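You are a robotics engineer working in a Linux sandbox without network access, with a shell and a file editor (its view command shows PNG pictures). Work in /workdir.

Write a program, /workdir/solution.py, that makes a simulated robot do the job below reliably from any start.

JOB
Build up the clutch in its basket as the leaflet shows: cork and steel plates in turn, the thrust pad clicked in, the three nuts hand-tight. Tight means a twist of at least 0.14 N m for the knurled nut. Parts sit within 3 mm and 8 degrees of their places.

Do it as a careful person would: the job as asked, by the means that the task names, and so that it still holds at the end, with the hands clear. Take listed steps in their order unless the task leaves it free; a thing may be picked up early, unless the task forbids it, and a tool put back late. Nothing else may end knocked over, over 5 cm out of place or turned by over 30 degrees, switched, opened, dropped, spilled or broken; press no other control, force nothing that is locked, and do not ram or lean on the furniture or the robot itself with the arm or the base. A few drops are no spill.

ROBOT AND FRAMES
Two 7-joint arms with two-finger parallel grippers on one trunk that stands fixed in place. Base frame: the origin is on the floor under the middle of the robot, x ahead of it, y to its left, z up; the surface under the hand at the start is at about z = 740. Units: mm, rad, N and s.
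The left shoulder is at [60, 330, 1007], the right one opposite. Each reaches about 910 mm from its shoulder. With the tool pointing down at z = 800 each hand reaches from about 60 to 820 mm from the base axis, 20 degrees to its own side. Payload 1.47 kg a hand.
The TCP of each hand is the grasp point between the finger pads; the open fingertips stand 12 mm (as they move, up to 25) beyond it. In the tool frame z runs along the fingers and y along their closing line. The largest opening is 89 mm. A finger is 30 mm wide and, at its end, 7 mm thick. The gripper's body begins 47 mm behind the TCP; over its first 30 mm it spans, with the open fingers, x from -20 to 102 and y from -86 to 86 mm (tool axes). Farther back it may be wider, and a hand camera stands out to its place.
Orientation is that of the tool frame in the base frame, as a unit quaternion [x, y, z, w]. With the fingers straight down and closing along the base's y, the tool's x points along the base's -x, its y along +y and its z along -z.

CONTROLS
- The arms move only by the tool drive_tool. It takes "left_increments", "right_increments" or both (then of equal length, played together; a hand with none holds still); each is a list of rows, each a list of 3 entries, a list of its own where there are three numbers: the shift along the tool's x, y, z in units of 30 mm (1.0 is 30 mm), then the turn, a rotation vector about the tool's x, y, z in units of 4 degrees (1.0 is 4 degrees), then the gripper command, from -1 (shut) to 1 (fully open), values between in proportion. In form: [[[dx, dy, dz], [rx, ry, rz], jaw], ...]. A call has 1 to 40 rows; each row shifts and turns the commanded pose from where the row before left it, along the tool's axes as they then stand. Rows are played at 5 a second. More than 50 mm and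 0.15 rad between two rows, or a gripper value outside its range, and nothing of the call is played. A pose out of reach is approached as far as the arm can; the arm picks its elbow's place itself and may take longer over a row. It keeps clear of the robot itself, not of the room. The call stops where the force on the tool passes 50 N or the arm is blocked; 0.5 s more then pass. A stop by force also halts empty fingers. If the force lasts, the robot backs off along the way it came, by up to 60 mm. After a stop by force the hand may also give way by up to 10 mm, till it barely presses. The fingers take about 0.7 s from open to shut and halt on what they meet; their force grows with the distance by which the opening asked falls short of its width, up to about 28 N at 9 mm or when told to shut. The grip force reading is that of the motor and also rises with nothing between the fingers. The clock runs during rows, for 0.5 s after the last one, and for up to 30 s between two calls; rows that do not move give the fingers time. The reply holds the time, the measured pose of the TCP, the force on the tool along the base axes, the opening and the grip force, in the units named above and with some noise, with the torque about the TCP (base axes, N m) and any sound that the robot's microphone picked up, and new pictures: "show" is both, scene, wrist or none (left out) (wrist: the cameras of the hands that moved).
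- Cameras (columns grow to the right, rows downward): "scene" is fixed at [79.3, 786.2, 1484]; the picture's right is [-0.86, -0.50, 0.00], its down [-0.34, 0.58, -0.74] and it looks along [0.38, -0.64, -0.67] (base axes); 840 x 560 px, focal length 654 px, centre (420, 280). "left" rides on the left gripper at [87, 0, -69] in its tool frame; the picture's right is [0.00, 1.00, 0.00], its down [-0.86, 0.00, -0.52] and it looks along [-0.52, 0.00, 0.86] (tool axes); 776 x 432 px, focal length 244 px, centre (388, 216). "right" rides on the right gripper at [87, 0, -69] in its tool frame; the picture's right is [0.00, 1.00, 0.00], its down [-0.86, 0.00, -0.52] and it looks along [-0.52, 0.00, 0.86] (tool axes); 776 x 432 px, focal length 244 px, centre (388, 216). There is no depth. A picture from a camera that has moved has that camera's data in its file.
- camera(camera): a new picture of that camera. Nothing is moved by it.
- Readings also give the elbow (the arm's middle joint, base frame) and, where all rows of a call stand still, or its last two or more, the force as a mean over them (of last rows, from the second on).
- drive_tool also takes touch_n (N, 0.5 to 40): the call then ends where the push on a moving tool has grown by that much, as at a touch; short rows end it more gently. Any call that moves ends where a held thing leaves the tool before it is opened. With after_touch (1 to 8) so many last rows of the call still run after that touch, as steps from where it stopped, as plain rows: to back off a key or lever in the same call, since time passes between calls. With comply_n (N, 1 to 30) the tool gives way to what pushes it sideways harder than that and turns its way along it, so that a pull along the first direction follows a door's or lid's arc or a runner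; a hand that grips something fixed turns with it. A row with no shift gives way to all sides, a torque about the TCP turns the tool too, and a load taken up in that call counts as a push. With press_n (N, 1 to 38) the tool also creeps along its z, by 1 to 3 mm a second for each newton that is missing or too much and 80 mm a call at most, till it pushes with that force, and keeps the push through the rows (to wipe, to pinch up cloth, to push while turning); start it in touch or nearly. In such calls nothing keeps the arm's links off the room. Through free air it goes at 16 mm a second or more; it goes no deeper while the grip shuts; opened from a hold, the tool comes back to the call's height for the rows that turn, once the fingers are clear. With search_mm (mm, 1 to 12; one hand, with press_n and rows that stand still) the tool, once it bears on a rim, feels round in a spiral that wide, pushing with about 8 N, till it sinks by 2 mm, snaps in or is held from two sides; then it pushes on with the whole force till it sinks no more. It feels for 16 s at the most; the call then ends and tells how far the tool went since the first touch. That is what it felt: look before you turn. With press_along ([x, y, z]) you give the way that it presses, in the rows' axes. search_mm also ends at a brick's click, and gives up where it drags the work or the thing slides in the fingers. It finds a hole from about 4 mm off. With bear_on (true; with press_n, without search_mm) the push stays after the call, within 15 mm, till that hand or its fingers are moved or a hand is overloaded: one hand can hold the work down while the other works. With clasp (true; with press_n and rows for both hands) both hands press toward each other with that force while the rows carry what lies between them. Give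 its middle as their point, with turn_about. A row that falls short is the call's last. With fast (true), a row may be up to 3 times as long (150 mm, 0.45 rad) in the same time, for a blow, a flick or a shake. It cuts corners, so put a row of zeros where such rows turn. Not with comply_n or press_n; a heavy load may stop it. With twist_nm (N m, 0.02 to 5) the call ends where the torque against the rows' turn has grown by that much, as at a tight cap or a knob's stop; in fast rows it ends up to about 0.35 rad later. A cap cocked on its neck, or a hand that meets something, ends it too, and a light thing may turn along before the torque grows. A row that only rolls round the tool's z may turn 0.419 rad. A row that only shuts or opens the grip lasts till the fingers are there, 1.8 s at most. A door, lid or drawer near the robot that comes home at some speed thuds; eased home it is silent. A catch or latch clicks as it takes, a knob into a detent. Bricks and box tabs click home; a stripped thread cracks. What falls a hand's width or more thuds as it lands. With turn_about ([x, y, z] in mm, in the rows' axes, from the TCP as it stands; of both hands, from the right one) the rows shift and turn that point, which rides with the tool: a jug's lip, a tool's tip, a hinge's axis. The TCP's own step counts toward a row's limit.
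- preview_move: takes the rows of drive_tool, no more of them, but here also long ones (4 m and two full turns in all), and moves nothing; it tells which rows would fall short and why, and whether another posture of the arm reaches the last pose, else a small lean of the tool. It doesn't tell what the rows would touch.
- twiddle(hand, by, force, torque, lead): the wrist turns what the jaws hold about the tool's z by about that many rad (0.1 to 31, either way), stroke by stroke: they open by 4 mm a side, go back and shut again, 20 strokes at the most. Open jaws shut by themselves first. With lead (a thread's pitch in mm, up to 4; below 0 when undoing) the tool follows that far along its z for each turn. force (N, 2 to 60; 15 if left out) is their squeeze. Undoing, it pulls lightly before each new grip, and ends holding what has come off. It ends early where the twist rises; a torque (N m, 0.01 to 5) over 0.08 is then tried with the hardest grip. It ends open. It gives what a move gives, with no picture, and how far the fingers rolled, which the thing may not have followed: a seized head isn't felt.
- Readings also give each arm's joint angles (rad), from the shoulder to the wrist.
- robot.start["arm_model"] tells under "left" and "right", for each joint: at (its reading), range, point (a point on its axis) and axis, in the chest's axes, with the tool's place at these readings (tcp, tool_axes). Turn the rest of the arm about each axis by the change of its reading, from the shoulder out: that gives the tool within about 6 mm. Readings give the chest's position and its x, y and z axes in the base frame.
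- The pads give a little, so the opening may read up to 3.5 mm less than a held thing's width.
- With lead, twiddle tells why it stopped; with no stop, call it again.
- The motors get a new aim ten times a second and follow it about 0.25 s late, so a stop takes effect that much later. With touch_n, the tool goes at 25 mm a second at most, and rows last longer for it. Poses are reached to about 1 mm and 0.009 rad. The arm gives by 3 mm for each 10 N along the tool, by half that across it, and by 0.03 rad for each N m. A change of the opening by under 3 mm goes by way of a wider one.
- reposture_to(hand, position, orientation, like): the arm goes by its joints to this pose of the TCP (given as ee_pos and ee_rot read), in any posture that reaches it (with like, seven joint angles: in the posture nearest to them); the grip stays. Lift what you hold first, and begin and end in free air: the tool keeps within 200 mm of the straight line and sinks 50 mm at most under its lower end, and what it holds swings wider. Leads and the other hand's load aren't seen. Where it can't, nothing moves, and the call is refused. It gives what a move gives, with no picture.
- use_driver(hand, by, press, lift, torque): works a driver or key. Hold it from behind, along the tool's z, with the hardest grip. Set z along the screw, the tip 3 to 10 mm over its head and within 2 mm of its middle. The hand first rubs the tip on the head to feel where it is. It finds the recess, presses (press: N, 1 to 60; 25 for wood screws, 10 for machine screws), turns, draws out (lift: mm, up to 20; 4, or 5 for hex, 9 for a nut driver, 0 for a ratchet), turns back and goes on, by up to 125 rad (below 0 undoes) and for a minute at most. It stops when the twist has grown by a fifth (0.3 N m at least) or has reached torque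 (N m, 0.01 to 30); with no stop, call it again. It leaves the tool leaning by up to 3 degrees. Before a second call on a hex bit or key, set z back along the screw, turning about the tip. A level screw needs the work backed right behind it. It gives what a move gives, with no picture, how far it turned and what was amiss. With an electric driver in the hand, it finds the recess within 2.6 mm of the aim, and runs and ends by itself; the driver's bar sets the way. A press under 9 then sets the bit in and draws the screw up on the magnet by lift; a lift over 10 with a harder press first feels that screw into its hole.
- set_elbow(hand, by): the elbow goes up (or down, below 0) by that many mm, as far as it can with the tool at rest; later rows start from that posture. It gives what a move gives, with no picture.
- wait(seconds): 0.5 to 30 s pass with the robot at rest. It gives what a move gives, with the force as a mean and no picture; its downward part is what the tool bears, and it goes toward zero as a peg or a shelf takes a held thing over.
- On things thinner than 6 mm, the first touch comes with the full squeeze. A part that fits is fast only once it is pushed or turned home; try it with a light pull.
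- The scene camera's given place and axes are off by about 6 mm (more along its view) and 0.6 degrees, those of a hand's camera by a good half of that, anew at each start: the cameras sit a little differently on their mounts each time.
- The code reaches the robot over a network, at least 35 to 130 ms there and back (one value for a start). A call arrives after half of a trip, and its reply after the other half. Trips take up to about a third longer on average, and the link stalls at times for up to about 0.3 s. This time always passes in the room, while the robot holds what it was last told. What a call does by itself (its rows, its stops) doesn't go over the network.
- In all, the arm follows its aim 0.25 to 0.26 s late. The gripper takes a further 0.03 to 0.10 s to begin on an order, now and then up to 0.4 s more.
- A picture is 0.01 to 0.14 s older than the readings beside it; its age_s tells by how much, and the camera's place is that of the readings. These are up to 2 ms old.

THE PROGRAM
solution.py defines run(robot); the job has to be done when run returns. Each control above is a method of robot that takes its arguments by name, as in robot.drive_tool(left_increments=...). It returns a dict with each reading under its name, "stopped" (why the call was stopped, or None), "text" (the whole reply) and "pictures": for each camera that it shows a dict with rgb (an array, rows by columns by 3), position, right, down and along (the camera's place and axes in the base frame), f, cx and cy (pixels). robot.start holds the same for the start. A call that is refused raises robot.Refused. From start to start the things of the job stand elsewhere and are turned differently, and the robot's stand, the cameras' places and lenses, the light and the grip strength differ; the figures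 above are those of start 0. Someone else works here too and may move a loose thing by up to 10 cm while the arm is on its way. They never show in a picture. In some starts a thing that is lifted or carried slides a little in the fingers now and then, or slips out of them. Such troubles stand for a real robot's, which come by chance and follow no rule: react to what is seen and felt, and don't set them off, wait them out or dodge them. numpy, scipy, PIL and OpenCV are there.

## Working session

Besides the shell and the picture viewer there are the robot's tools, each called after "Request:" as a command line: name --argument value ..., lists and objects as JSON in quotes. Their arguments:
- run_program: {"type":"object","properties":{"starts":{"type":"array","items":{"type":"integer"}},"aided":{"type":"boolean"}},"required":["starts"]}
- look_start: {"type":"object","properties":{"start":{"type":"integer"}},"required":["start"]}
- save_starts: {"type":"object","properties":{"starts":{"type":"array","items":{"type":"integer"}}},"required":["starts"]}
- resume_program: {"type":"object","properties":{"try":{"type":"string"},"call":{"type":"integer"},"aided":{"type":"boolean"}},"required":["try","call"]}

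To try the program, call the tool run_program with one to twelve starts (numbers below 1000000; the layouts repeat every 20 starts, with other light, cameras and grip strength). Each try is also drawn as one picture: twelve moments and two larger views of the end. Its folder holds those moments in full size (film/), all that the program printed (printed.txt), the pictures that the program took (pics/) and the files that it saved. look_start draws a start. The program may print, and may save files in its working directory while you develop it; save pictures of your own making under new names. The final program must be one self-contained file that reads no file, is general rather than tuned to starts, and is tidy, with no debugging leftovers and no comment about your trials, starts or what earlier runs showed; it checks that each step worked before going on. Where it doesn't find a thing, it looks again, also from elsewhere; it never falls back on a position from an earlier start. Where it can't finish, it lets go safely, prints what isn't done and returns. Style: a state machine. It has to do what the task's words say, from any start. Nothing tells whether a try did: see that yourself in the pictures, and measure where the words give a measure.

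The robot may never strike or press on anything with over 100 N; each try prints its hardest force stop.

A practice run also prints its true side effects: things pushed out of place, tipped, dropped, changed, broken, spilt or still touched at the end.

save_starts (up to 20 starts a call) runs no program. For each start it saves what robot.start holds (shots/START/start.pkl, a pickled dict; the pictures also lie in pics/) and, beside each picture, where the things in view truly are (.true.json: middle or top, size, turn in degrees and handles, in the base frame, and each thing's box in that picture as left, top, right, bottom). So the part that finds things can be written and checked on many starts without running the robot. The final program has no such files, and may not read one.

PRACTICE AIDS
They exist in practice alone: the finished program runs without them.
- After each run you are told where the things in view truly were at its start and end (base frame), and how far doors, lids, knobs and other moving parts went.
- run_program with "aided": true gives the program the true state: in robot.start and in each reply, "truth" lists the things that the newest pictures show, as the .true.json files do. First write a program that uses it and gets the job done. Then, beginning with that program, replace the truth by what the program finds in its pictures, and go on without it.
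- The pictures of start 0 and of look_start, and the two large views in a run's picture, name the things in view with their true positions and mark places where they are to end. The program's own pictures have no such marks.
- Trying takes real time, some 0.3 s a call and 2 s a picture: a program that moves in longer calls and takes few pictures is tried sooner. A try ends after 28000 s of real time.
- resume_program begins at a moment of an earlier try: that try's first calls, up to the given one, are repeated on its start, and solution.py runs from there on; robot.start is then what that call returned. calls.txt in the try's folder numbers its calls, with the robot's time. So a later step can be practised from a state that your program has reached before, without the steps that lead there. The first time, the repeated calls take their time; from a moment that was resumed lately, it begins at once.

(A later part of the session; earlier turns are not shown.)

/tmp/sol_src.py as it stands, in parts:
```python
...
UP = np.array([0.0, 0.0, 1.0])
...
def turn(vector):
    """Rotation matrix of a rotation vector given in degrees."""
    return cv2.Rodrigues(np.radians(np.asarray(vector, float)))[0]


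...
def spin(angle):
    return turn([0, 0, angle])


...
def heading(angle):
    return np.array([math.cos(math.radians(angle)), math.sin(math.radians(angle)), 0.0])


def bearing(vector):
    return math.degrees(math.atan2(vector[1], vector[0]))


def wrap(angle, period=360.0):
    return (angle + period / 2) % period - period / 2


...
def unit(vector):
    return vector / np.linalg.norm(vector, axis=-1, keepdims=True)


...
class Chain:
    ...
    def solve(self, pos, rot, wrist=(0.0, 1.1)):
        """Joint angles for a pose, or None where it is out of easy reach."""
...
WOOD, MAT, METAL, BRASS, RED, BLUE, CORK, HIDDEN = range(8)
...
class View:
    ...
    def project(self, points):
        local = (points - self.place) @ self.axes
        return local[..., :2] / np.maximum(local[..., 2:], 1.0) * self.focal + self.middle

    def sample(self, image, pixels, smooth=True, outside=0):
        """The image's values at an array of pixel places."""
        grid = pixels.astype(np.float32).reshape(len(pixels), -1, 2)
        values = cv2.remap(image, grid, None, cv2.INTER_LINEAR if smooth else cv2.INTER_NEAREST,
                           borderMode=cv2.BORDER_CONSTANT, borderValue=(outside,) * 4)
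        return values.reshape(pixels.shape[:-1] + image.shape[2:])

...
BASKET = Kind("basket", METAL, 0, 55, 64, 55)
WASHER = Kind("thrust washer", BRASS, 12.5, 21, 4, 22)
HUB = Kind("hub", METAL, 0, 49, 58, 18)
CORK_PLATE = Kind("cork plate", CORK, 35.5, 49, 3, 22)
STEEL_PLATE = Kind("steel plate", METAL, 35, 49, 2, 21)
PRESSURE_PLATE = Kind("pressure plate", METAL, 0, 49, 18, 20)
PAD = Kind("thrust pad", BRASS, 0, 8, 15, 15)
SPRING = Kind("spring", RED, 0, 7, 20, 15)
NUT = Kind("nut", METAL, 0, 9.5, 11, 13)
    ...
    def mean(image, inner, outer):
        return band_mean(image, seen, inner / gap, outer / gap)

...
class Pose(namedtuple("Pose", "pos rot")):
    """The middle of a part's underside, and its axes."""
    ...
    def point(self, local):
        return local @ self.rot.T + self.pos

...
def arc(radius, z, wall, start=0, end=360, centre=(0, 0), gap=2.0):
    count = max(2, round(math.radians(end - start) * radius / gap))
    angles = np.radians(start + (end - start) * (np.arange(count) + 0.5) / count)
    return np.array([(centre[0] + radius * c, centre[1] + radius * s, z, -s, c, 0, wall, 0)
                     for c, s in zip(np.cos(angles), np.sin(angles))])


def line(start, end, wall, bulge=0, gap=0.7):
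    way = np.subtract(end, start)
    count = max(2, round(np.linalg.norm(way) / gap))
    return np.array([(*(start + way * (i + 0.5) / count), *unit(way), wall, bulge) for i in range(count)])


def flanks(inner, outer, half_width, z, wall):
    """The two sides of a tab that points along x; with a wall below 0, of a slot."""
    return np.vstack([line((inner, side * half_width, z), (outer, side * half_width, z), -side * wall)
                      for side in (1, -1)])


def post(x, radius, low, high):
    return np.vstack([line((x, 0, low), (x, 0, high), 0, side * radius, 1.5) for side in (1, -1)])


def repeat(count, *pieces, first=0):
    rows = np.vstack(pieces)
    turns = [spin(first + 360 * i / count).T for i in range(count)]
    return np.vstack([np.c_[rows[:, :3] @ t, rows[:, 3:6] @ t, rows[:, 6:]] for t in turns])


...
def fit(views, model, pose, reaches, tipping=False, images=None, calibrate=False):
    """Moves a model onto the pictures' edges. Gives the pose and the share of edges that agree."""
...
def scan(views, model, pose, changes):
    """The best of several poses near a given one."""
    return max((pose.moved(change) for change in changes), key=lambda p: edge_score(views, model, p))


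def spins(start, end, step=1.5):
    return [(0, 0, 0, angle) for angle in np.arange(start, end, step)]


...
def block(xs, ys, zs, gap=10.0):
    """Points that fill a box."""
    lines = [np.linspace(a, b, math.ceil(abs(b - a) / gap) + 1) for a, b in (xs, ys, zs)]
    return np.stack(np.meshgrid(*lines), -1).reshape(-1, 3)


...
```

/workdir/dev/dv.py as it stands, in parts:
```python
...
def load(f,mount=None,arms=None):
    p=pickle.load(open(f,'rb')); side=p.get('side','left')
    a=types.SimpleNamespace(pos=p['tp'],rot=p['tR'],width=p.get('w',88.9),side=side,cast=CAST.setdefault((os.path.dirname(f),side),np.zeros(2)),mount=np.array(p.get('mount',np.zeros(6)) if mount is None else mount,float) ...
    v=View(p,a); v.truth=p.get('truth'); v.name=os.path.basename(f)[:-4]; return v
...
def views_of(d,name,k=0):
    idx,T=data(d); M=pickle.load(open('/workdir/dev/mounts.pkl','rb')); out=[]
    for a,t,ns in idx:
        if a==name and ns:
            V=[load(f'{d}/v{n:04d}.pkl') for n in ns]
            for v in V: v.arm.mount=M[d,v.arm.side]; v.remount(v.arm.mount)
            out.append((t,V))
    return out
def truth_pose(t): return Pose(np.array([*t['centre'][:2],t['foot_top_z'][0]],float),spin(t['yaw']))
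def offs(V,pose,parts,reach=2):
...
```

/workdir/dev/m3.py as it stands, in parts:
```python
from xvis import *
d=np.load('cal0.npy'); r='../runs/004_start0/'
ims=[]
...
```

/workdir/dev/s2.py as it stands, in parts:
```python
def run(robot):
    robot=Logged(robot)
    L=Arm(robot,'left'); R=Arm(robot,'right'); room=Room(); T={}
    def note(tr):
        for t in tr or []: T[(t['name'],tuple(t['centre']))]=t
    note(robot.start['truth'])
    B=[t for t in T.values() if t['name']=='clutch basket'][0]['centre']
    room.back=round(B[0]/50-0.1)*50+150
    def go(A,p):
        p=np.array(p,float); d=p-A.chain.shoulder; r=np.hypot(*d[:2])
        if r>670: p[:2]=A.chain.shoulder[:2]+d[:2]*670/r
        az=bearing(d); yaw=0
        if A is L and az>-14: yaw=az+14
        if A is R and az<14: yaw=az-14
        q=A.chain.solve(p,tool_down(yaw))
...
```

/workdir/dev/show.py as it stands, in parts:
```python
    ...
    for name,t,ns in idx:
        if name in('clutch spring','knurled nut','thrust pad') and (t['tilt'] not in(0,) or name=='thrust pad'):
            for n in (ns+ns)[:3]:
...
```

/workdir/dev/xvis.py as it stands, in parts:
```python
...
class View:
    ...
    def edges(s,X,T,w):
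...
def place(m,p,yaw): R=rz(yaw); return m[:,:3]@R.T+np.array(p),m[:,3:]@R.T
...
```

View /workdir/v/a.png

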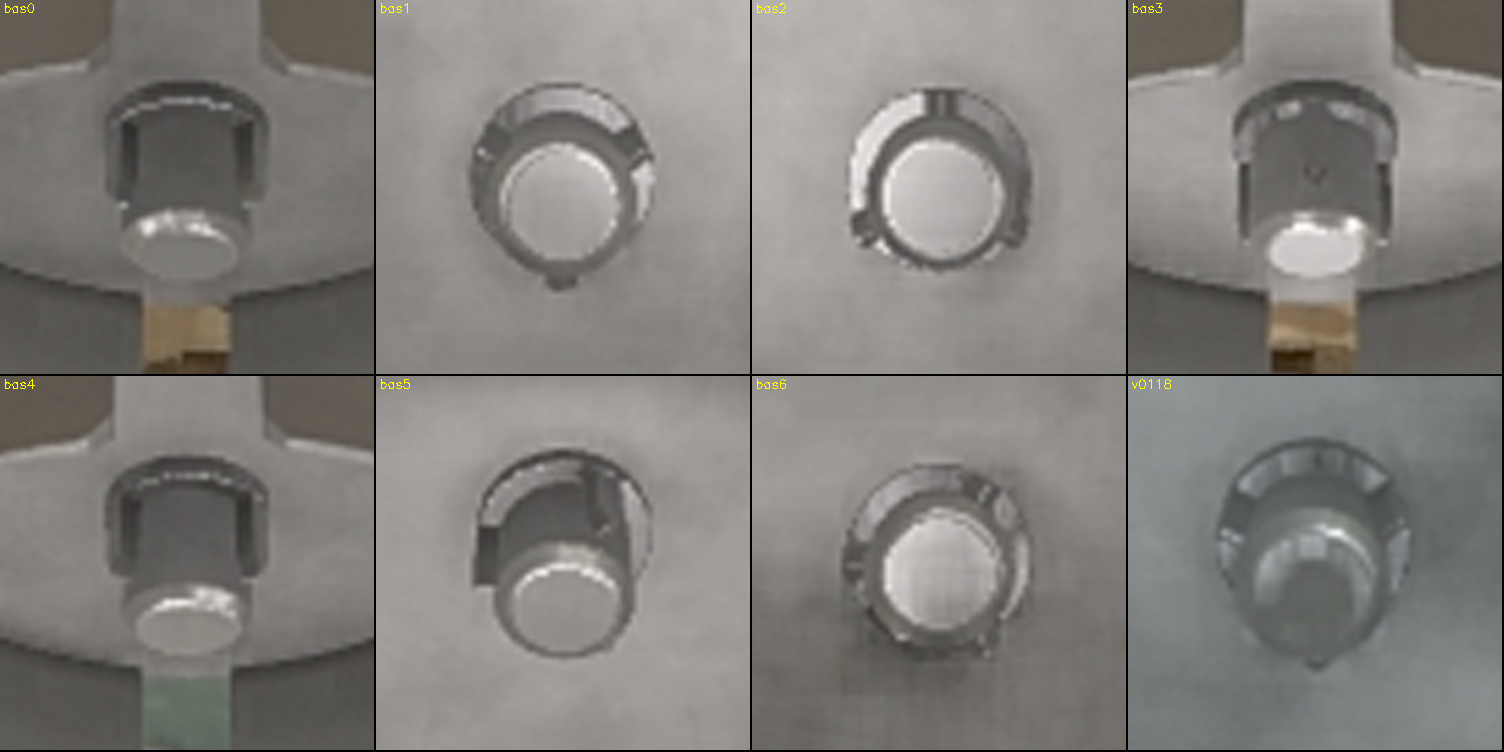

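```bash
cd /workdir/dev && cat > src/d_models.py <<'EOF'

STUD_RING = 21.0
RIM = repeat(6, arc(54.85, 64.4, 30, 12, 48), arc(52.5, 64.4, -30, 12, 48), flanks(52.2, 54.4, 9.8, 64.4, -30))
STUDS = repeat(3, arc(2.85, 57.6, 13, centre=(STUD_RING, 0), gap=1), post(STUD_RING, 4, 32, 44),
               post(STUD_RING, 3, 47, 56), first=60)
DRUM = np.vstack([arc(27.7, 24.9, -21), arc(30.3, 24.9, 3), arc(15.9, 12.7, 8),
                  repeat(6, arc(33.8, 22.4, 18, 11, 49), flanks(31, 33.5, 4.75, 22.4, -18)),
                  repeat(3, arc(9.5, 12.7, -12, 25, 95, gap=1), flanks(10, 12, 2.5, 12.7, -12))])
BOSS = np.vstack([arc(8.4, 17.6, 10, gap=1), arc(3.2, 18, -8, gap=1)])
HOLES = repeat(3, arc(4.5, 7.6, -7, centre=(STUD_RING, 0), gap=1), first=60)

# per kind: the angle after which it repeats, its outline, and all its edges
Model = namedtuple("Model", "period outline edges")
MODELS = {
    BASKET: Model(60, arc(54.85, 64.4, 0), np.vstack([RIM, arc(8, 56, 10, gap=1)])),
    WASHER: Model(360, np.vstack([arc(21, 2.5, 0), arc(12.5, 2.5, 0)]),
                  np.vstack([arc(21, 4, 4, gap=1), arc(12.5, 4, -4, gap=1)])),
    HUB: Model(120, arc(49, 2.5, 0), np.vstack([arc(48.7, 3.5, 3.5), DRUM, STUDS])),
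    CORK_PLATE: Model(60, np.vstack([arc(49, 2, 0), arc(35.5, 2, 0)]), np.vstack([
        arc(35.5, 3, -3), repeat(6, arc(49, 3, 3, 11, 49), line((55, -6, 3), (55, 6, 3), 3),
                                 flanks(50, 54.3, 7, 3, 3))])),
    STEEL_PLATE: Model(60, np.vstack([arc(49, 1, 0), arc(35, 1, 0)]), np.vstack([
        arc(49, 2, 2), repeat(6, arc(34.95, 2, -2, 9, 51), flanks(32.2, 34.3, 4, 2, 2),
                              line((31.8, -3.3, 2), (31.8, 3.3, 2), -2, gap=1.5))])),
    PRESSURE_PLATE: Model(120, arc(49, 6.5, 0), np.vstack([arc(49, 8, 8), HOLES, BOSS])),
}


def outline_images(views, kind):
    own = [kind.colour] + [METAL] * (kind is CORK_PLATE)
    return [cv2.GaussianBlur(100 * np.isin(view.colours, own).astype(np.float32), (0, 0), 1) for view in views]


def find_turn(views, edges, pose, period):
    """The pose spun so that the edges that are not round fall into place."""
    across = np.abs((unit(edges[:, :2]) * edges[:, 3:5]).sum(1)) > 0.3
    return scan(views, edges[across], pose, spins(0, period)) if across.any() else pose


def measure_large(views, kind, guess):
    """The pose of a large part that lies near the guess, and the share of its edges that agree."""
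    model, pose = MODELS[kind], Pose(guess, np.eye(3))
    if kind is BASKET:
        for span, step in ((10, 2), (2, 1)):
            shifts = np.arange(-span, span + 1, step)
            pose = scan(views, model.outline, pose, itertools.product(shifts, shifts))
    else:
        pose, _ = fit(views, model.outline, pose, (14, 7, 4), True, outline_images(views, kind))
    pose = find_turn(views, model.edges, pose, model.period)
    pose, share = fit(views, model.edges, pose, (3, 2, 1.5), tipping=True)
    if pose.tilt < 1.2:
        pose, share = fit(views, model.edges, Pose(pose.pos, spin(pose.yaw)), (1.5,))
    return pose, share


def key_contrast(views, basket):
    """Above 0 where the shaft's three dark keys lie along the basket's x, below 0 for 60 degrees on."""
    key = block((10.3, 11.3), (-0.7, 0.7), (40, 47), 1)
    light = [np.mean([np.log(view.sample(view.shades, view.project(basket.point(key @ spin(angle).T))) + 1)
                      for view in views for angle in range(first, 360, 120)]) for first in (0, 60)]
    return light[1] - light[0]


# ---------------------------------------------------------------- measuring small parts by their outline

# the circles (radius, height) whose hull is the part
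HULLS = {SPRING: [(7, 0.5), (7, 19.5)], NUT: [(9.5, 0.3), (9.5, 10.7)], PAD: [(2.8, 0), (8, 6.3), (8, 14.5)]}


def extent(kind, axes, ways):
    """How far a small part reaches from its middle, for each of its axes and each way."""
    along = axes @ ways.T
    across = np.sqrt(np.maximum(1 - along ** 2, 0))
    return np.max([radius * across + (z - kind.height / 2) * along for radius, z in HULLS[kind]], axis=0)


def grazing_planes(view, kind, middle, axis):
    """Normals of the planes through the camera that touch the part's blob, or None."""
    centre = view.project(middle)
    scale = view.focal / ((middle - view.place) @ view.axes[:, 2])
    angles = np.radians(np.arange(0, 360, 12))
    ring = np.c_[np.cos(angles), np.sin(angles), np.zeros_like(angles)]
    if axis is None:
        bounds = centre + 17 * scale * ring[:, :2]
    else:
        frame = axis_frame(axis)
        bounds = np.vstack([view.project(middle + (ring * (radius + 2) + UP * (z - kind.height / 2) * 1.25) @ frame.T)
                            for radius, z in HULLS[kind]])
    window = cv2.fillConvexPoly(np.zeros_like(view.colours), cv2.convexHull(bounds.round().astype(np.int32)), 1)
    blob = (view.colours == kind.colour).astype(np.uint8)
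    disc = cv2.getStructuringElement(cv2.MORPH_ELLIPSE, (5, 5))
    blob = cv2.morphologyEx(cv2.morphologyEx(blob, cv2.MORPH_CLOSE, disc) & window, cv2.MORPH_OPEN, disc)
    count, labels, stats, _ = cv2.connectedComponentsWithStats(blob)
    if count < 2 or stats[1:, 4].max() < 70 * scale ** 2:
        return None
    pixels = np.argwhere(labels == 1 + np.argmax(stats[1:, 4]))[:, ::-1]
    outermost = pixels[np.argmax(pixels @ ring[:, :2].T, axis=0)]
    beyond = outermost + 2.5 * ring[:, :2]
    true_edge = ~np.isin(view.sample(view.colours, beyond, smooth=False, outside=HIDDEN), (kind.colour, HIDDEN))
    offsets = ((outermost - view.middle) * ring[:, :2]).sum(1) + 0.3
    return unit(np.c_[ring[:, :2], -offsets / view.focal] @ view.axes.T)[true_edge]


def axis_frame(axis):
    """Axes whose z is the given one, reached from upright by the shortest turn."""
    hinge = np.cross(UP, axis)
    if np.linalg.norm(hinge) < 1e-6:
        return np.diag([1.0, np.sign(axis[2]), np.sign(axis[2])])
    return turn(unit(hinge) * math.degrees(math.acos(np.clip(axis[2], -1, 1))))


def sphere(step):
    return np.array([heading(angle) * math.sin(math.radians(tilt)) + UP * math.cos(math.radians(tilt))
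                     for tilt in range(0, 181, step)
                     for angle in np.linspace(0, 360, 1 + int(360 / step * math.sin(math.radians(tilt))), False)])


def measure_small(views, kind, guess, axes=sphere(5)):
    """The pose of a small part near the guess, and by how many mm its outline is off."""
    middle, axis, cost = guess, None, math.inf
    for narrow in (False, False, True):
        planes = [(view, grazing_planes(view, kind, middle, axis if narrow else None)) for view in views]
        planes = [(view, normals) for view, normals in planes if normals is not None and len(normals) > 8]
        if len(planes) < min(2, len(views)):
            return None, math.inf
        normals = np.vstack([normals for _, normals in planes])
        offsets = np.concatenate([normals @ (view.place - middle) for view, normals in planes])
        slope = np.c_[normals, np.ones(len(normals))]
        wanted = offsets - extent(kind, axes, normals)
        weights = np.ones_like(wanted)
        for _ in range(5):
            normal = np.einsum("an,ni,nj->aij", weights, slope, slope, optimize=True) + np.diag([0.01] * 3 + [10])
            shifts = np.linalg.solve(normal, ((weights * wanted) @ slope)[..., None])[..., 0]
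            misses = shifts @ slope.T - wanted
            weights = 1 / (1 + (misses / 0.5) ** 2)
        costs = np.minimum(np.abs(misses), 1.5).mean(1)
        best = np.argmin(costs + 0.04 * (np.abs(axes[:, 2]) < 0.999))
        middle, axis, cost = middle + shifts[best, :3], axes[best], costs[best]
    if kind is not PAD and axis[2] < 0:
        axis = -axis
    return Pose(middle - axis * kind.height / 2, axis_frame(axis)), cost

EOF
cat > t.py <<'EOF'
from dv import *
D=('../runs/012_start27','../runs/012_start35'); rs=np.random.RandomState(0)
for d in D:
  for name,k in (('clutch basket',BASKET),('thrust washer',WASHER),('clutch hub',HUB),('cork plate',CORK_PLATE),('steel plate',STEEL_PLATE),('pressure plate',PRESSURE_PLATE)):
    for t,V in views_of(d,name):
        t0=time.time(); g=np.array([*t['centre'][:2],752 if k in(BASKET,HUB) else 756.])+[*rs.uniform(-5,5,2),0]
        p,s=measure_large(V,k,g); print(name,p.pos,round(wrap(p.yaw-t['yaw'],MODELS[k].period),1),round(p.tilt,1),t['centre'],t['foot_top_z'][0],'share',round(s,2),'t',round(time.time()-t0,1),key_contrast(V,Pose(p.pos,spin(t['yaw']))) if k is BASKET else '')
        if k in(CORK_PLATE,WASHER): offs(V,p,dict(a=arc(35.5,3,-3),b=repeat(6,arc(49,3,3,11,49)),c=repeat(6,line((55,-6,3),(55,6,3),3)),d=repeat(6,line((50,-7,3),(54.3,-7,3),3))) if k is CORK_PLATE else dict(a=arc(21,4,4),b=arc(12.5,4,-4)))
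  for name,k in (('thrust pad',PAD),('clutch spring',SPRING),('knurled nut',NUT)):
    for t,V in views_of(d,name):
        t0=time.time(); g=np.array([*t['centre'][:2],755.])+[*rs.uniform(-3,3,2),0]
        p,s=measure_small(V,k,g); print(name,p.point(UP*k.height/2),round(p.tilt),round(bearing(p.axis)),t['centre'],t['tilt'],t['yaw'],'cost',round(s,2),'t',round(time.time()-t0,1))
cal=np.load('cal0.npy')[:6]
for i in range(7): print(key_contrast([load(f'../runs/006_start0/bas{i}.pkl',cal)],Pose(np.array([549.6,69.7,751.6]),spin(-90))).round(2),end=' ')
EOF
python3 t.py
```

```text
clutch basket [499.94  69.68 752.33] -0.6 0.0 [500.0, 70.0, 784.0] 752.0 share 0.64 t 0.1 0.12241316
thrust washer [557.61 169.95 760.06] 57.7 0.0 [558.0, 170.0, 762.0] 760.0 share 0.74 t 0.2 
  a -0.19 (iqr 0.53, n 148/148, st 17)  b -0.03 (iqr 0.44, n 61/61, st 21)
clutch hub [326.98  43.5  751.5 ] -0.8 0.0 [327.0, 44.0, 781.0] 752.0 share 0.77 t 0.2 
cork plate [364.89 259.69 760.58] -0.5 0.0 [365.0, 260.0, 761.0] 760.0 share 0.82 t 0.2 
  a 0.14 (iqr 0.22, n 133/133, st 31)  b 0.04 (iqr 0.29, n 280/288, st 14)  c 0.20 (iqr 0.47, n 306/306, st 27)  d -0.18 (iqr 0.30, n 72/72, st 32)
steel plate [ 514.42 -259.68  759.08] 0.1 0.0 [515.0, -260.0, 761.0] 760.0 share 0.93 t 0.2 
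steel plate [ 515.08 -120.42  759.68] -0.5 0.0 [515.0, -120.0, 761.0] 760.0 share 0.91 t 0.2 
pressure plate [ 369.61 -278.98  753.57] -0.1 2.2 [370.0, -279.0, 763.0] 752.0 share 0.87 t 0.2 
thrust pad [ 631.57 -126.64  750.83] 145 -9 [632.0, -127.0, 751.0] 136 -170.0 cost 0.26 t 0.2
clutch spring [602.76  11.71 750.89] 0 0 [603.0, 12.0, 750.0] 0 22.0 cost 0.31 t 0.2
clutch spring [444.92 156.75 762.75] 0 0 [445.0, 157.0, 762.0] 0 171.0 cost 0.22 t 0.2
clutch spring [488.77 161.8  763.29] 0 0 [489.0, 162.0, 762.0] 0 -152.0 cost 0.15 t 0.2
knurled nut [265.04 -74.58 751.52] 90 10 [265.0, -74.0, 750.0] 90 -82.0 cost 0.39 t 0.2
clutch basket [458.14  74.56 752.89] -0.6 0.0 [458.0, 75.0, 784.0] 752.0 share 0.75 t 0.1 0.08455753
thrust washer [516.21 174.53 760.23] 101.9 0.0 [516.0, 175.0, 762.0] 760.0 share 0.96 t 0.2 
  a -0.16 (iqr 0.26, n 146/146, st 22)  b -0.02 (iqr 0.23, n 60/60, st 25)
clutch hub [306.19  74.58 751.99] -0.6 0.0 [306.0, 75.0, 781.0] 752.0 share 0.8 t 0.2 
cork plate [323.48 264.81 761.16] -0.5 0.0 [323.0, 265.0, 761.0] 760.0 share 0.63 t 0.2 
  a 0.34 (iqr 0.29, n 132/132, st 38)  b 0.23 (iqr 0.37, n 280/288, st 18)  c 0.14 (iqr 0.52, n 305/306, st 33)  d -0.32 (iqr 0.30, n 72/72, st 38)
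steel plate [ 472.02 -254.45  758.75] 0.1 0.0 [473.0, -255.0, 761.0] 760.0 share 0.94 t 0.2 
steel plate [ 473.04 -115.46  760.03] -0.6 0.0 [473.0, -115.0, 761.0] 760.0 share 0.93 t 0.2 
pressure plate [ 260.43 -331.42  747.26] -1.0 9.4 [261.0, -333.0, 757.0] 737.0 share 0.94 t 0.2 
thrust pad [428.3  157.63 766.45] 180 0 [428.0, 158.0, 759.0] 0 -2.0 cost 0.19 t 0.2
clutch spring [222.85  -3.33 747.32] 80 -20 [223.0, -3.0, 747.0] 90 -110.0 cost 0.42 t 0.2
clutch spring [198.5    7.61 750.91] 0 0 [198.0, 8.0, 750.0] 0 111.0 cost 0.2 t 0.2
clutch spring [206.82 287.71 751.53] 0 0 [207.0, 288.0, 750.0] 0 -165.0 cost 0.17 t 0.2
knurled nut [270.21 -17.45 762.57] 35 -103 [270.0, -17.0, 757.0] 0 -90.0 cost 0.33 t 0.2
-0.03 0.17 0.25 0.17 -0.02 0.15 0.18 
```

```bash
cd /workdir/dev; ls; ls src; wc -l src/*; cat mk.sh dbg.py; cat src/a_base.py
```

```text
cal0.npy
cal1.py
dbg.py
dv.py
m1.py
m2.py
m3.py
mk.sh
mont.py
mounts.pkl
s1.py
s2.py
show.py
src
t.py
x1.py
x2.py
x3.py
x4.py
x5.py
x6.py
xlib.py
xvis.py
a_base.py
b_view.py
c_spot.py
d_fit.py
d_models.py
e_room.py
  208 src/a_base.py
   88 src/b_view.py
   66 src/c_spot.py
  154 src/d_fit.py
  142 src/d_models.py
   78 src/e_room.py
  736 total
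#!/bin/bash
# mk.sh [extra dev file]: builds solution.py
cd /workdir/dev; if [ -z "$1" ]; then cat src/*.py > ../solution.py; else cat src/*.py dbg.py $1 > ../solution.py; fi; python3 -m py_compile ../solution.py


# ======================= dev only =======================
import pickle, os
class Logged:
    def __init__(s,r): s.r=r; s.start=r.start; s.Refused=r.Refused; s.n=0; s.f=open('log.txt','w'); s.truth=None
    def note(s,*a):
        s.f.write('# '+' '.join(str(np.round(x,2)) if isinstance(x,(np.ndarray,float)) else str(x) for x in a)+'\n'); s.f.flush()
    def __getattr__(s,name):
        def call(**k):
            try: o=getattr(s.r,name)(**k)
            except s.Refused as e:
                s.f.write(f'REFUSED {name} {e}\n'); s.f.flush(); raise
            s.n+=1; s.truth=o.get('truth')
            h='right' if ('right_increments' in k or 'right' in (k.get('hand'),k.get('camera'))) else 'left'
            kk={a:(len(b) if 'incr' in a else b) for a,b in k.items() if a not in('like','position','orientation')}
            line=f'{s.n} {name} {kk}'
            if h+'_ee_pos' in o and name!='camera':
                e=Rotation.from_matrix(Rotation.from_quat(o[h+'_ee_rot']).as_matrix()@TOOL_DOWN.T).as_euler('ZYX',degrees=True).round(1)+0
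                line+=f" t{o['t']} p{o[h+'_ee_pos']} ypr{e.tolist()} f{o[h+'_wrist_force']} w{o[h+'_gripper_width']}"
            ex=[l for l in o['text'].split('\n') if l.strip() and not l.startswith(('left_','right_','chest','t:','left joints','right joints','hardest','stops so'))]
            ex=' | '.join(ex).replace("the force on the tool changed by as much as was asked; the commanded pose now lies on the row's line, as far along as the tool got",'TOUCH')
            s.f.write(line.replace("'",'').replace('_increments','').replace('drive_tool','drv').replace(', ',',')+(' | '+ex if name!='camera' and ex else '')+'\n'); s.f.flush()
            return o
        return call
def keep(view,name,truth=None):
    pickle.dump(dict(view.picture,tp=view.tool_pos,tR=view.tool_rot,w=view.opening,side=view.arm.side,mount=view.arm.mount,truth=truth),open(name+'.pkl','wb'))
_look=Arm.look
def look(self):
    v=_look(self); v.n=self.robot.n; keep(v,f'v{v.n:04d}',self.robot.truth); return v
Arm.look=look
"""Builds up the clutch in its basket as the leaflet shows.

The hand cameras find and measure every part. The left arm assembles; the right arm
brings over what the left cannot reach. Lengths are in mm, angles in degrees.
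"""
import itertools
import math
from collections import namedtuple
from functools import cached_property

import cv2
import numpy as np
from scipy.optimize import least_squares
from scipy.spatial.transform import Rotation

# ---------------------------------------------------------------- geometry

UP = np.array([0.0, 0.0, 1.0])
TOOL_DOWN = np.diag([-1.0, 1.0, -1.0])
CAMERA_IN_TOOL = np.array([86.65, 0.0, -69.2])
CAMERA_PITCH = 31.13
FULL_OPEN = 89.0


def turn(vector):
    """Rotation matrix of a rotation vector given in degrees."""
    return cv2.Rodrigues(np.radians(np.asarray(vector, float)))[0]


def turn_of(matrix):
    """Rotation vector, in degrees, of a rotation matrix."""
    return np.degrees(Rotation.from_matrix(matrix).as_rotvec())


def spin(angle):
    return turn([0, 0, angle])


def tool_down(yaw, lean=0.0):
    """Tool axes with the camera on the side yaw + 180; lean swings the fingertips toward yaw."""
    return spin(yaw) @ turn([0, -lean, 0]) @ TOOL_DOWN


def heading(angle):
    return np.array([math.cos(math.radians(angle)), math.sin(math.radians(angle)), 0.0])


def bearing(vector):
    return math.degrees(math.atan2(vector[1], vector[0]))


def wrap(angle, period=360.0):
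    return (angle + period / 2) % period - period / 2


def at_height(point, z):
    return np.array([point[0], point[1], z], float)


def apart(a, b):
    """Distance on the level."""
    return math.hypot(a[0] - b[0], a[1] - b[1])


def unit(vector):
    return vector / np.linalg.norm(vector, axis=-1, keepdims=True)


def tip_length(width):
    """How far the fingertips stand beyond the TCP at this opening."""
    return math.sqrt(55 ** 2 - (width / 2 - 9) ** 2) - 29.8


class Trouble(Exception):
    """A step did not work as it should."""


# ---------------------------------------------------------------- arms


class Chain:
    """Kinematics of one arm, with the upper arm's roll kept at zero so that the elbow stays in."""

    def __init__(self, start, side):
        model = start["arm_model"][side]
        chest, axes = np.array(start["chest position"]), np.array(start["chest axes"])
        self.readings = np.array(model["at"])
        self.limits = np.array(model["range"])
        self.points = np.array(model["point"]) @ axes + chest
        self.axes = unit(np.array(model["axis"]) @ axes)
        self.tcp = np.array(model["tcp"]) @ axes + chest
        self.tool = (np.array(model["tool_axes"]) @ axes).T
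        self.shoulder = self.points[0]

    def forward(self, joints):
        rot, shift, points, axes = np.eye(3), np.zeros(3), [], []
        for point, axis, angle in zip(self.points, self.axes, joints - self.readings):
            points.append(rot @ point + shift)
            axes.append(rot @ axis)
            rot = rot @ cv2.Rodrigues(axis * angle)[0]
            shift = points[-1] - rot @ point
        return rot @ self.tcp + shift, rot @ self.tool, np.array(points), np.array(axes)

    def solve(self, pos, rot, wrist=(0.0, 1.1)):
        """Joint angles for a pose, or None where it is out of easy reach."""
        swing = math.radians(bearing(pos - self.shoulder)) * self.axes[0][2]
        joints = np.array([swing, 0.3, 0.0, 1.5, *wrist, 0.0])
        _, first, _, axes = self.forward(joints)
        joints[6] = np.radians(turn_of(rot @ first.T)) @ axes[6]
        moving = [0, 1, 3, 4, 5, 6]
        for _ in range(30):
            now, now_rot, points, axes = self.forward(joints)
            miss = np.r_[pos - now, 300 * np.radians(turn_of(rot @ now_rot.T))]
            if np.linalg.norm(miss) < 0.1:
                joints[[4, 6]] = wrap(joints[[4, 6]], 2 * math.pi)
                inside = (joints > self.limits[:, 0] + 0.1) & (joints < self.limits[:, 1] - 0.1)
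                unfolded = 0.75 < joints[3] < 2.98 and apart(points[6], self.shoulder) > 225
                return joints if inside.all() and unfolded else None
            slope = np.vstack([np.cross(axes, now - points).T, 300 * axes.T])[:, moving]
            step = np.linalg.solve(slope.T @ slope + 100 * np.eye(6), slope.T @ miss)
            joints[moving] += step * min(1.0, 0.5 / np.abs(step).max())
        return None

    def reach(self, pos, rot):
        """Like solve, but also tries the wrist bent sideways for a tool that leans far."""
        for wrist in [(0.0, 1.1)] + [(1.2, 1.5), (-1.2, 1.5)] * int(rot[2, 2] > -0.8):
            joints = self.solve(pos, rot, wrist)
            if joints is not None:
                return joints
        return None


class Arm:
    """One arm: its latest readings, the pose it was told to hold, and its camera's calibration."""

    def __init__(self, robot, side):
        self.robot, self.side = robot, side
        self.chain = Chain(robot.start, side)
        self.bias = np.zeros(3)
        self.read(robot.start)
        self.aim, self.aim_rot, self.opening = self.pos, self.rot, self.width
        self.mount, self.cast = np.zeros(6), np.zeros(2)
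        self.load = np.zeros((0, 3))

    def shape(self):
        """Points on the hand and on what it holds, in the tool frame."""
        return np.vstack([hand_shape(self.width), self.load])

    def read(self, reply):
        self.pos = np.array(reply[self.side + "_ee_pos"]) + self.bias
        self.rot = Rotation.from_quat(reply[self.side + "_ee_rot"]).as_matrix()
        self.force = np.array(reply[self.side + "_wrist_force"], float)
        self.width = reply[self.side + "_gripper_width"]
        self.joints = np.array(reply[self.side + "_joint angles"], float)
        self.stopped, self.text = reply["stopped"], reply["text"]

    def row(self, shift=(0, 0, 0), roll=(0, 0, 0)):
        jaw = float(np.clip(2 * self.opening / FULL_OPEN - 1, -1, 1))
        return [[float(v) / 30 for v in shift], [float(v) / 4 for v in roll], jaw]

    def play(self, rows, **options):
        self.read(self.robot.drive_tool(**{self.side + "_increments": rows}, **options))

    def move(self, pos, rot=None, step=30.0, **options):
        """Goes along a straight line; tells whether it got to the end."""
        pos, rot = np.array(pos, float), self.aim_rot if rot is None else rot
        way, roll = pos - self.aim, turn_of(self.aim_rot.T @ rot)
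        count = max(1, math.ceil(np.linalg.norm(way) / step), math.ceil(np.linalg.norm(roll) / 7))
        rows = [self.row((self.aim_rot @ turn(roll * i / count)).T @ way / count, roll / count)
                for i in range(count)]
        for first in range(0, count, 40):
            self.play(rows[first:first + 40], **options)
            if self.stopped:
                break
        if self.stopped and "row's line" in self.stopped:
            self.aim = self.aim + unit(way) * ((self.pos - self.aim) @ unit(way))
        elif self.stopped:
            self.aim, self.aim_rot = self.pos, self.rot
        else:
            self.aim, self.aim_rot = pos, rot
        return not self.stopped

    def settle(self, pos, rot=None, within=0.4, tries=6):
        """Goes to a pose and trims away what the readings show to be left over."""
        self.move(pos, rot)
        for _ in range(tries):
            miss = self.pos - pos
            if self.stopped or (np.linalg.norm(miss[:2]) < within and abs(miss[2]) < 2 * within):
                break
            self.aim = self.aim + miss * (0.9 if np.linalg.norm(miss) > 1.5 else 0.65)
            self.move(pos)

    def reposture(self, pos, rot, joints):
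        self.read(self.robot.reposture_to(
            hand=self.side, position=[float(v) for v in pos],
            orientation=Rotation.from_matrix(rot).as_quat().tolist(), like=joints.tolist()))
        self.aim, self.aim_rot = (self.pos, self.rot) if self.stopped else (np.array(pos, float), rot)

    def set_opening(self, opening, rows=1):
        self.opening = opening
        self.play([self.row()] * rows)

    def look(self):
        view = View(self.robot.camera(camera=self.side)["pictures"][self.side], self)
        offset = 0.3 * np.clip(view.tool_pos - self.pos, -1, 1)
        self.bias, self.pos = self.bias + offset, self.pos + offset
        return view
```

```bash
cd /workdir/dev; cat src/b_view.py src/c_spot.py
```

```text
# ---------------------------------------------------------------- pictures

WOOD, MAT, METAL, BRASS, RED, BLUE, CORK, HIDDEN = range(8)
TINTS = np.array([(0.10, -0.26), (-0.20, -0.10), (-0.05, 0.02), (0.17, -0.52),
                  (0.60, -0.20), (-0.27, 0.22), (0.26, -0.27)], np.float32)  # log R/G, log B/G


def nearest_tint(tint):
    return np.argmin([((tint - known) ** 2).sum(-1) for known in TINTS], axis=0).astype(np.uint8)


class View:
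    """A hand camera's picture together with the place it was taken from."""

    def __init__(self, picture, arm):
        self.picture, self.arm, self.opening = picture, arm, arm.width
        self.rgb, self.focal = picture["rgb"], picture["f"]
        self.middle = np.array([picture["cx"], picture["cy"]]) - 0.5
        given = np.array([picture[name] for name in ("right", "down", "along")], float).T
        self.given_axes = Rotation.from_matrix(given).as_matrix()
        self.tool_rot = self.given_axes @ spin(-90) @ turn([0, CAMERA_PITCH, 0])
        self.tool_pos = picture["position"] - self.tool_rot @ CAMERA_IN_TOOL
        self.remount(arm.mount)

    def remount(self, mount):
        """Corrects the camera's given place by a shift and a turn in its own axes."""
        self.place = self.picture["position"] + self.given_axes @ mount[:3]
        self.axes = self.given_axes @ turn(mount[3:])

    def project(self, points):
        local = (points - self.place) @ self.axes
        return local[..., :2] / np.maximum(local[..., 2:], 1.0) * self.focal + self.middle

    def sample(self, image, pixels, smooth=True, outside=0):
        """The image's values at an array of pixel places."""
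        grid = pixels.astype(np.float32).reshape(len(pixels), -1, 2)
        values = cv2.remap(image, grid, None, cv2.INTER_LINEAR if smooth else cv2.INTER_NEAREST,
                           borderMode=cv2.BORDER_CONSTANT, borderValue=(outside,) * 4)
        return values.reshape(pixels.shape[:-1] + image.shape[2:])

    @cached_property
    def covered(self):
        """Mask of the pixels that the gripper fills."""
        mask = np.zeros(self.rgb.shape[:2], np.uint8)
        mask[375:] = 1
        for points, side in itertools.product(finger_shape(self.opening), (1, -1)):
            pixels = self.project((points * [1, side, 1]) @ self.tool_rot.T + self.tool_pos)
            cv2.fillConvexPoly(mask, cv2.convexHull(pixels.round().astype(np.int32)), 1)
        return cv2.dilate(mask, np.ones((5, 5), np.uint8))

    @cached_property
    def shades(self):
        """The picture, lightly smoothed, with its dark tones spread."""
        return cv2.GaussianBlur(np.sqrt(self.rgb.astype(np.float32) * 255), (0, 0), 0.6)

    @cached_property
    def tint(self):
        """Each pixel's colour without its brightness, balanced on the board and the mat."""
        logs = np.log(cv2.GaussianBlur(self.rgb.astype(np.float32), (0, 0), 0.7) + 6)
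        tint = logs[..., ::2] - logs[..., 1:2]
        some, cast = tint[:260:4, ::4].reshape(-1, 2), self.arm.cast
        for wanted in ([WOOD], [WOOD], [WOOD, MAT], [WOOD, MAT]):
            colours = nearest_tint(some - cast)
            known = np.isin(colours, wanted)
            if known.mean() > 0.1:
                cast = np.median(some[known] - TINTS[colours[known]], axis=0)
        self.arm.cast = (self.arm.cast + cast) / 2
        return tint - cast.astype(np.float32)

    @cached_property
    def colours(self):
        return np.where(self.covered, HIDDEN, nearest_tint(self.tint)).astype(np.uint8)

    def colours_at(self, points):
        return self.sample(self.colours, self.project(points), smooth=False, outside=HIDDEN)

    def slant(self, points):
        """Tangent of the angle between the line of sight and the vertical."""
        sight = points - self.place
        return np.hypot(sight[..., 0], sight[..., 1]) / -sight[..., 2]


def level_grid(low, high, z, gap):
    """Points on a level, as an image whose rows run along x and columns along y."""
    xs, ys = np.meshgrid(np.arange(low[0], high[0], gap), np.arange(low[1], high[1], gap), indexing="ij")
    return np.stack([xs, ys, np.full_like(xs, z)], -1)


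# ---------------------------------------------------------------- the parts, and spotting them

# colour and band (inner and outer radius) as seen from above; height, and usual level over the table
Kind = namedtuple("Kind", "name colour inner outer height level")
BASKET = Kind("basket", METAL, 0, 55, 64, 55)
WASHER = Kind("thrust washer", BRASS, 12.5, 21, 4, 22)
HUB = Kind("hub", METAL, 0, 49, 58, 18)
CORK_PLATE = Kind("cork plate", CORK, 35.5, 49, 3, 22)
STEEL_PLATE = Kind("steel plate", METAL, 35, 49, 2, 21)
PRESSURE_PLATE = Kind("pressure plate", METAL, 0, 49, 18, 20)
PAD = Kind("thrust pad", BRASS, 0, 8, 15, 15)
SPRING = Kind("spring", RED, 0, 7, 20, 15)
NUT = Kind("nut", METAL, 0, 9.5, 11, 13)
SMALL = (PAD, SPRING, NUT)
KINDS = (BASKET, WASHER, HUB, CORK_PLATE, STEEL_PLATE, PRESSURE_PLATE) + SMALL


def band_mean(image, seen, inner, outer):
    """Mean of the image over a band round each pixel, and the share of the band that is seen."""
    span = np.arange(-math.ceil(outer), math.ceil(outer) + 1)
    radius = np.hypot(*np.meshgrid(span, span))
    band = ((radius >= inner) & (radius <= outer)).astype(np.float32)
    share, total = (cv2.filter2D(i.astype(np.float32), -1, band / band.sum(), borderType=cv2.BORDER_CONSTANT)
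                    for i in (seen, image * seen))
    return total / np.maximum(share, 0.05), share


def spot(view, kind, table):
    """Places in one view that look like this kind of part, as (score, point) pairs."""
    gap = 1.0 if kind.outer < 15 else 2.0
    reach = min(300.0, 1.4 * (view.place[2] - table) + kind.outer)
    grid = level_grid(view.place - reach, view.place + reach, table + kind.level, gap)
    colours = view.colours_at(grid)
    seen, match = colours != HIDDEN, colours == kind.colour

    def mean(image, inner, outer):
        return band_mean(image, seen, inner / gap, outer / gap)

    score, share = mean(match, kind.inner + 2 if kind.inner else 0, kind.outer - 2)
    if kind is BASKET:
        score = score * np.minimum(mean(colours == BLUE, 52, 80)[0] / 0.1, 1)
    else:
        around = mean(match, kind.outer + 6, kind.outer + 12)[0]
        score -= np.maximum(around, mean(match, 0, kind.inner - 5)[0]) if kind.inner else around
    if kind in (HUB, PRESSURE_PLATE):
        bright = np.log(view.sample(view.shades[..., 1], view.project(grid)) + 1)
        rough = mean(np.abs(bright - cv2.blur(bright, (5, 5))), 28, 38)[0]
        score *= np.clip(0.5 + (rough - 0.02) * (50 if kind is HUB else -50), 0.4, 1)
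        score -= 3 * mean(colours == BLUE, 50, 75)[0]
    score[(share < 0.8) | (view.slant(grid) > 1.15)] = 0
    width = int(kind.outer / gap) * 2 + 1
    peaks = (score > 0.3) & (score >= cv2.dilate(score, np.ones((width, width), np.uint8)))
    return list(zip(score[peaks], grid[peaks]))


def gather(views, kind, table):
    """The likely places of this kind of part over several views, the best first."""
    found = [(score / (1 + 0.3 * view.slant(point) ** 2), point)
             for view in views for score, point in spot(view, kind, table)]
    places = []
    for score, point in sorted(found, key=lambda pair: -pair[0]):
        if all(apart(point, other) > 1.2 * kind.outer + 7 for _, other in places):
            places.append((score, point))
    return places
```

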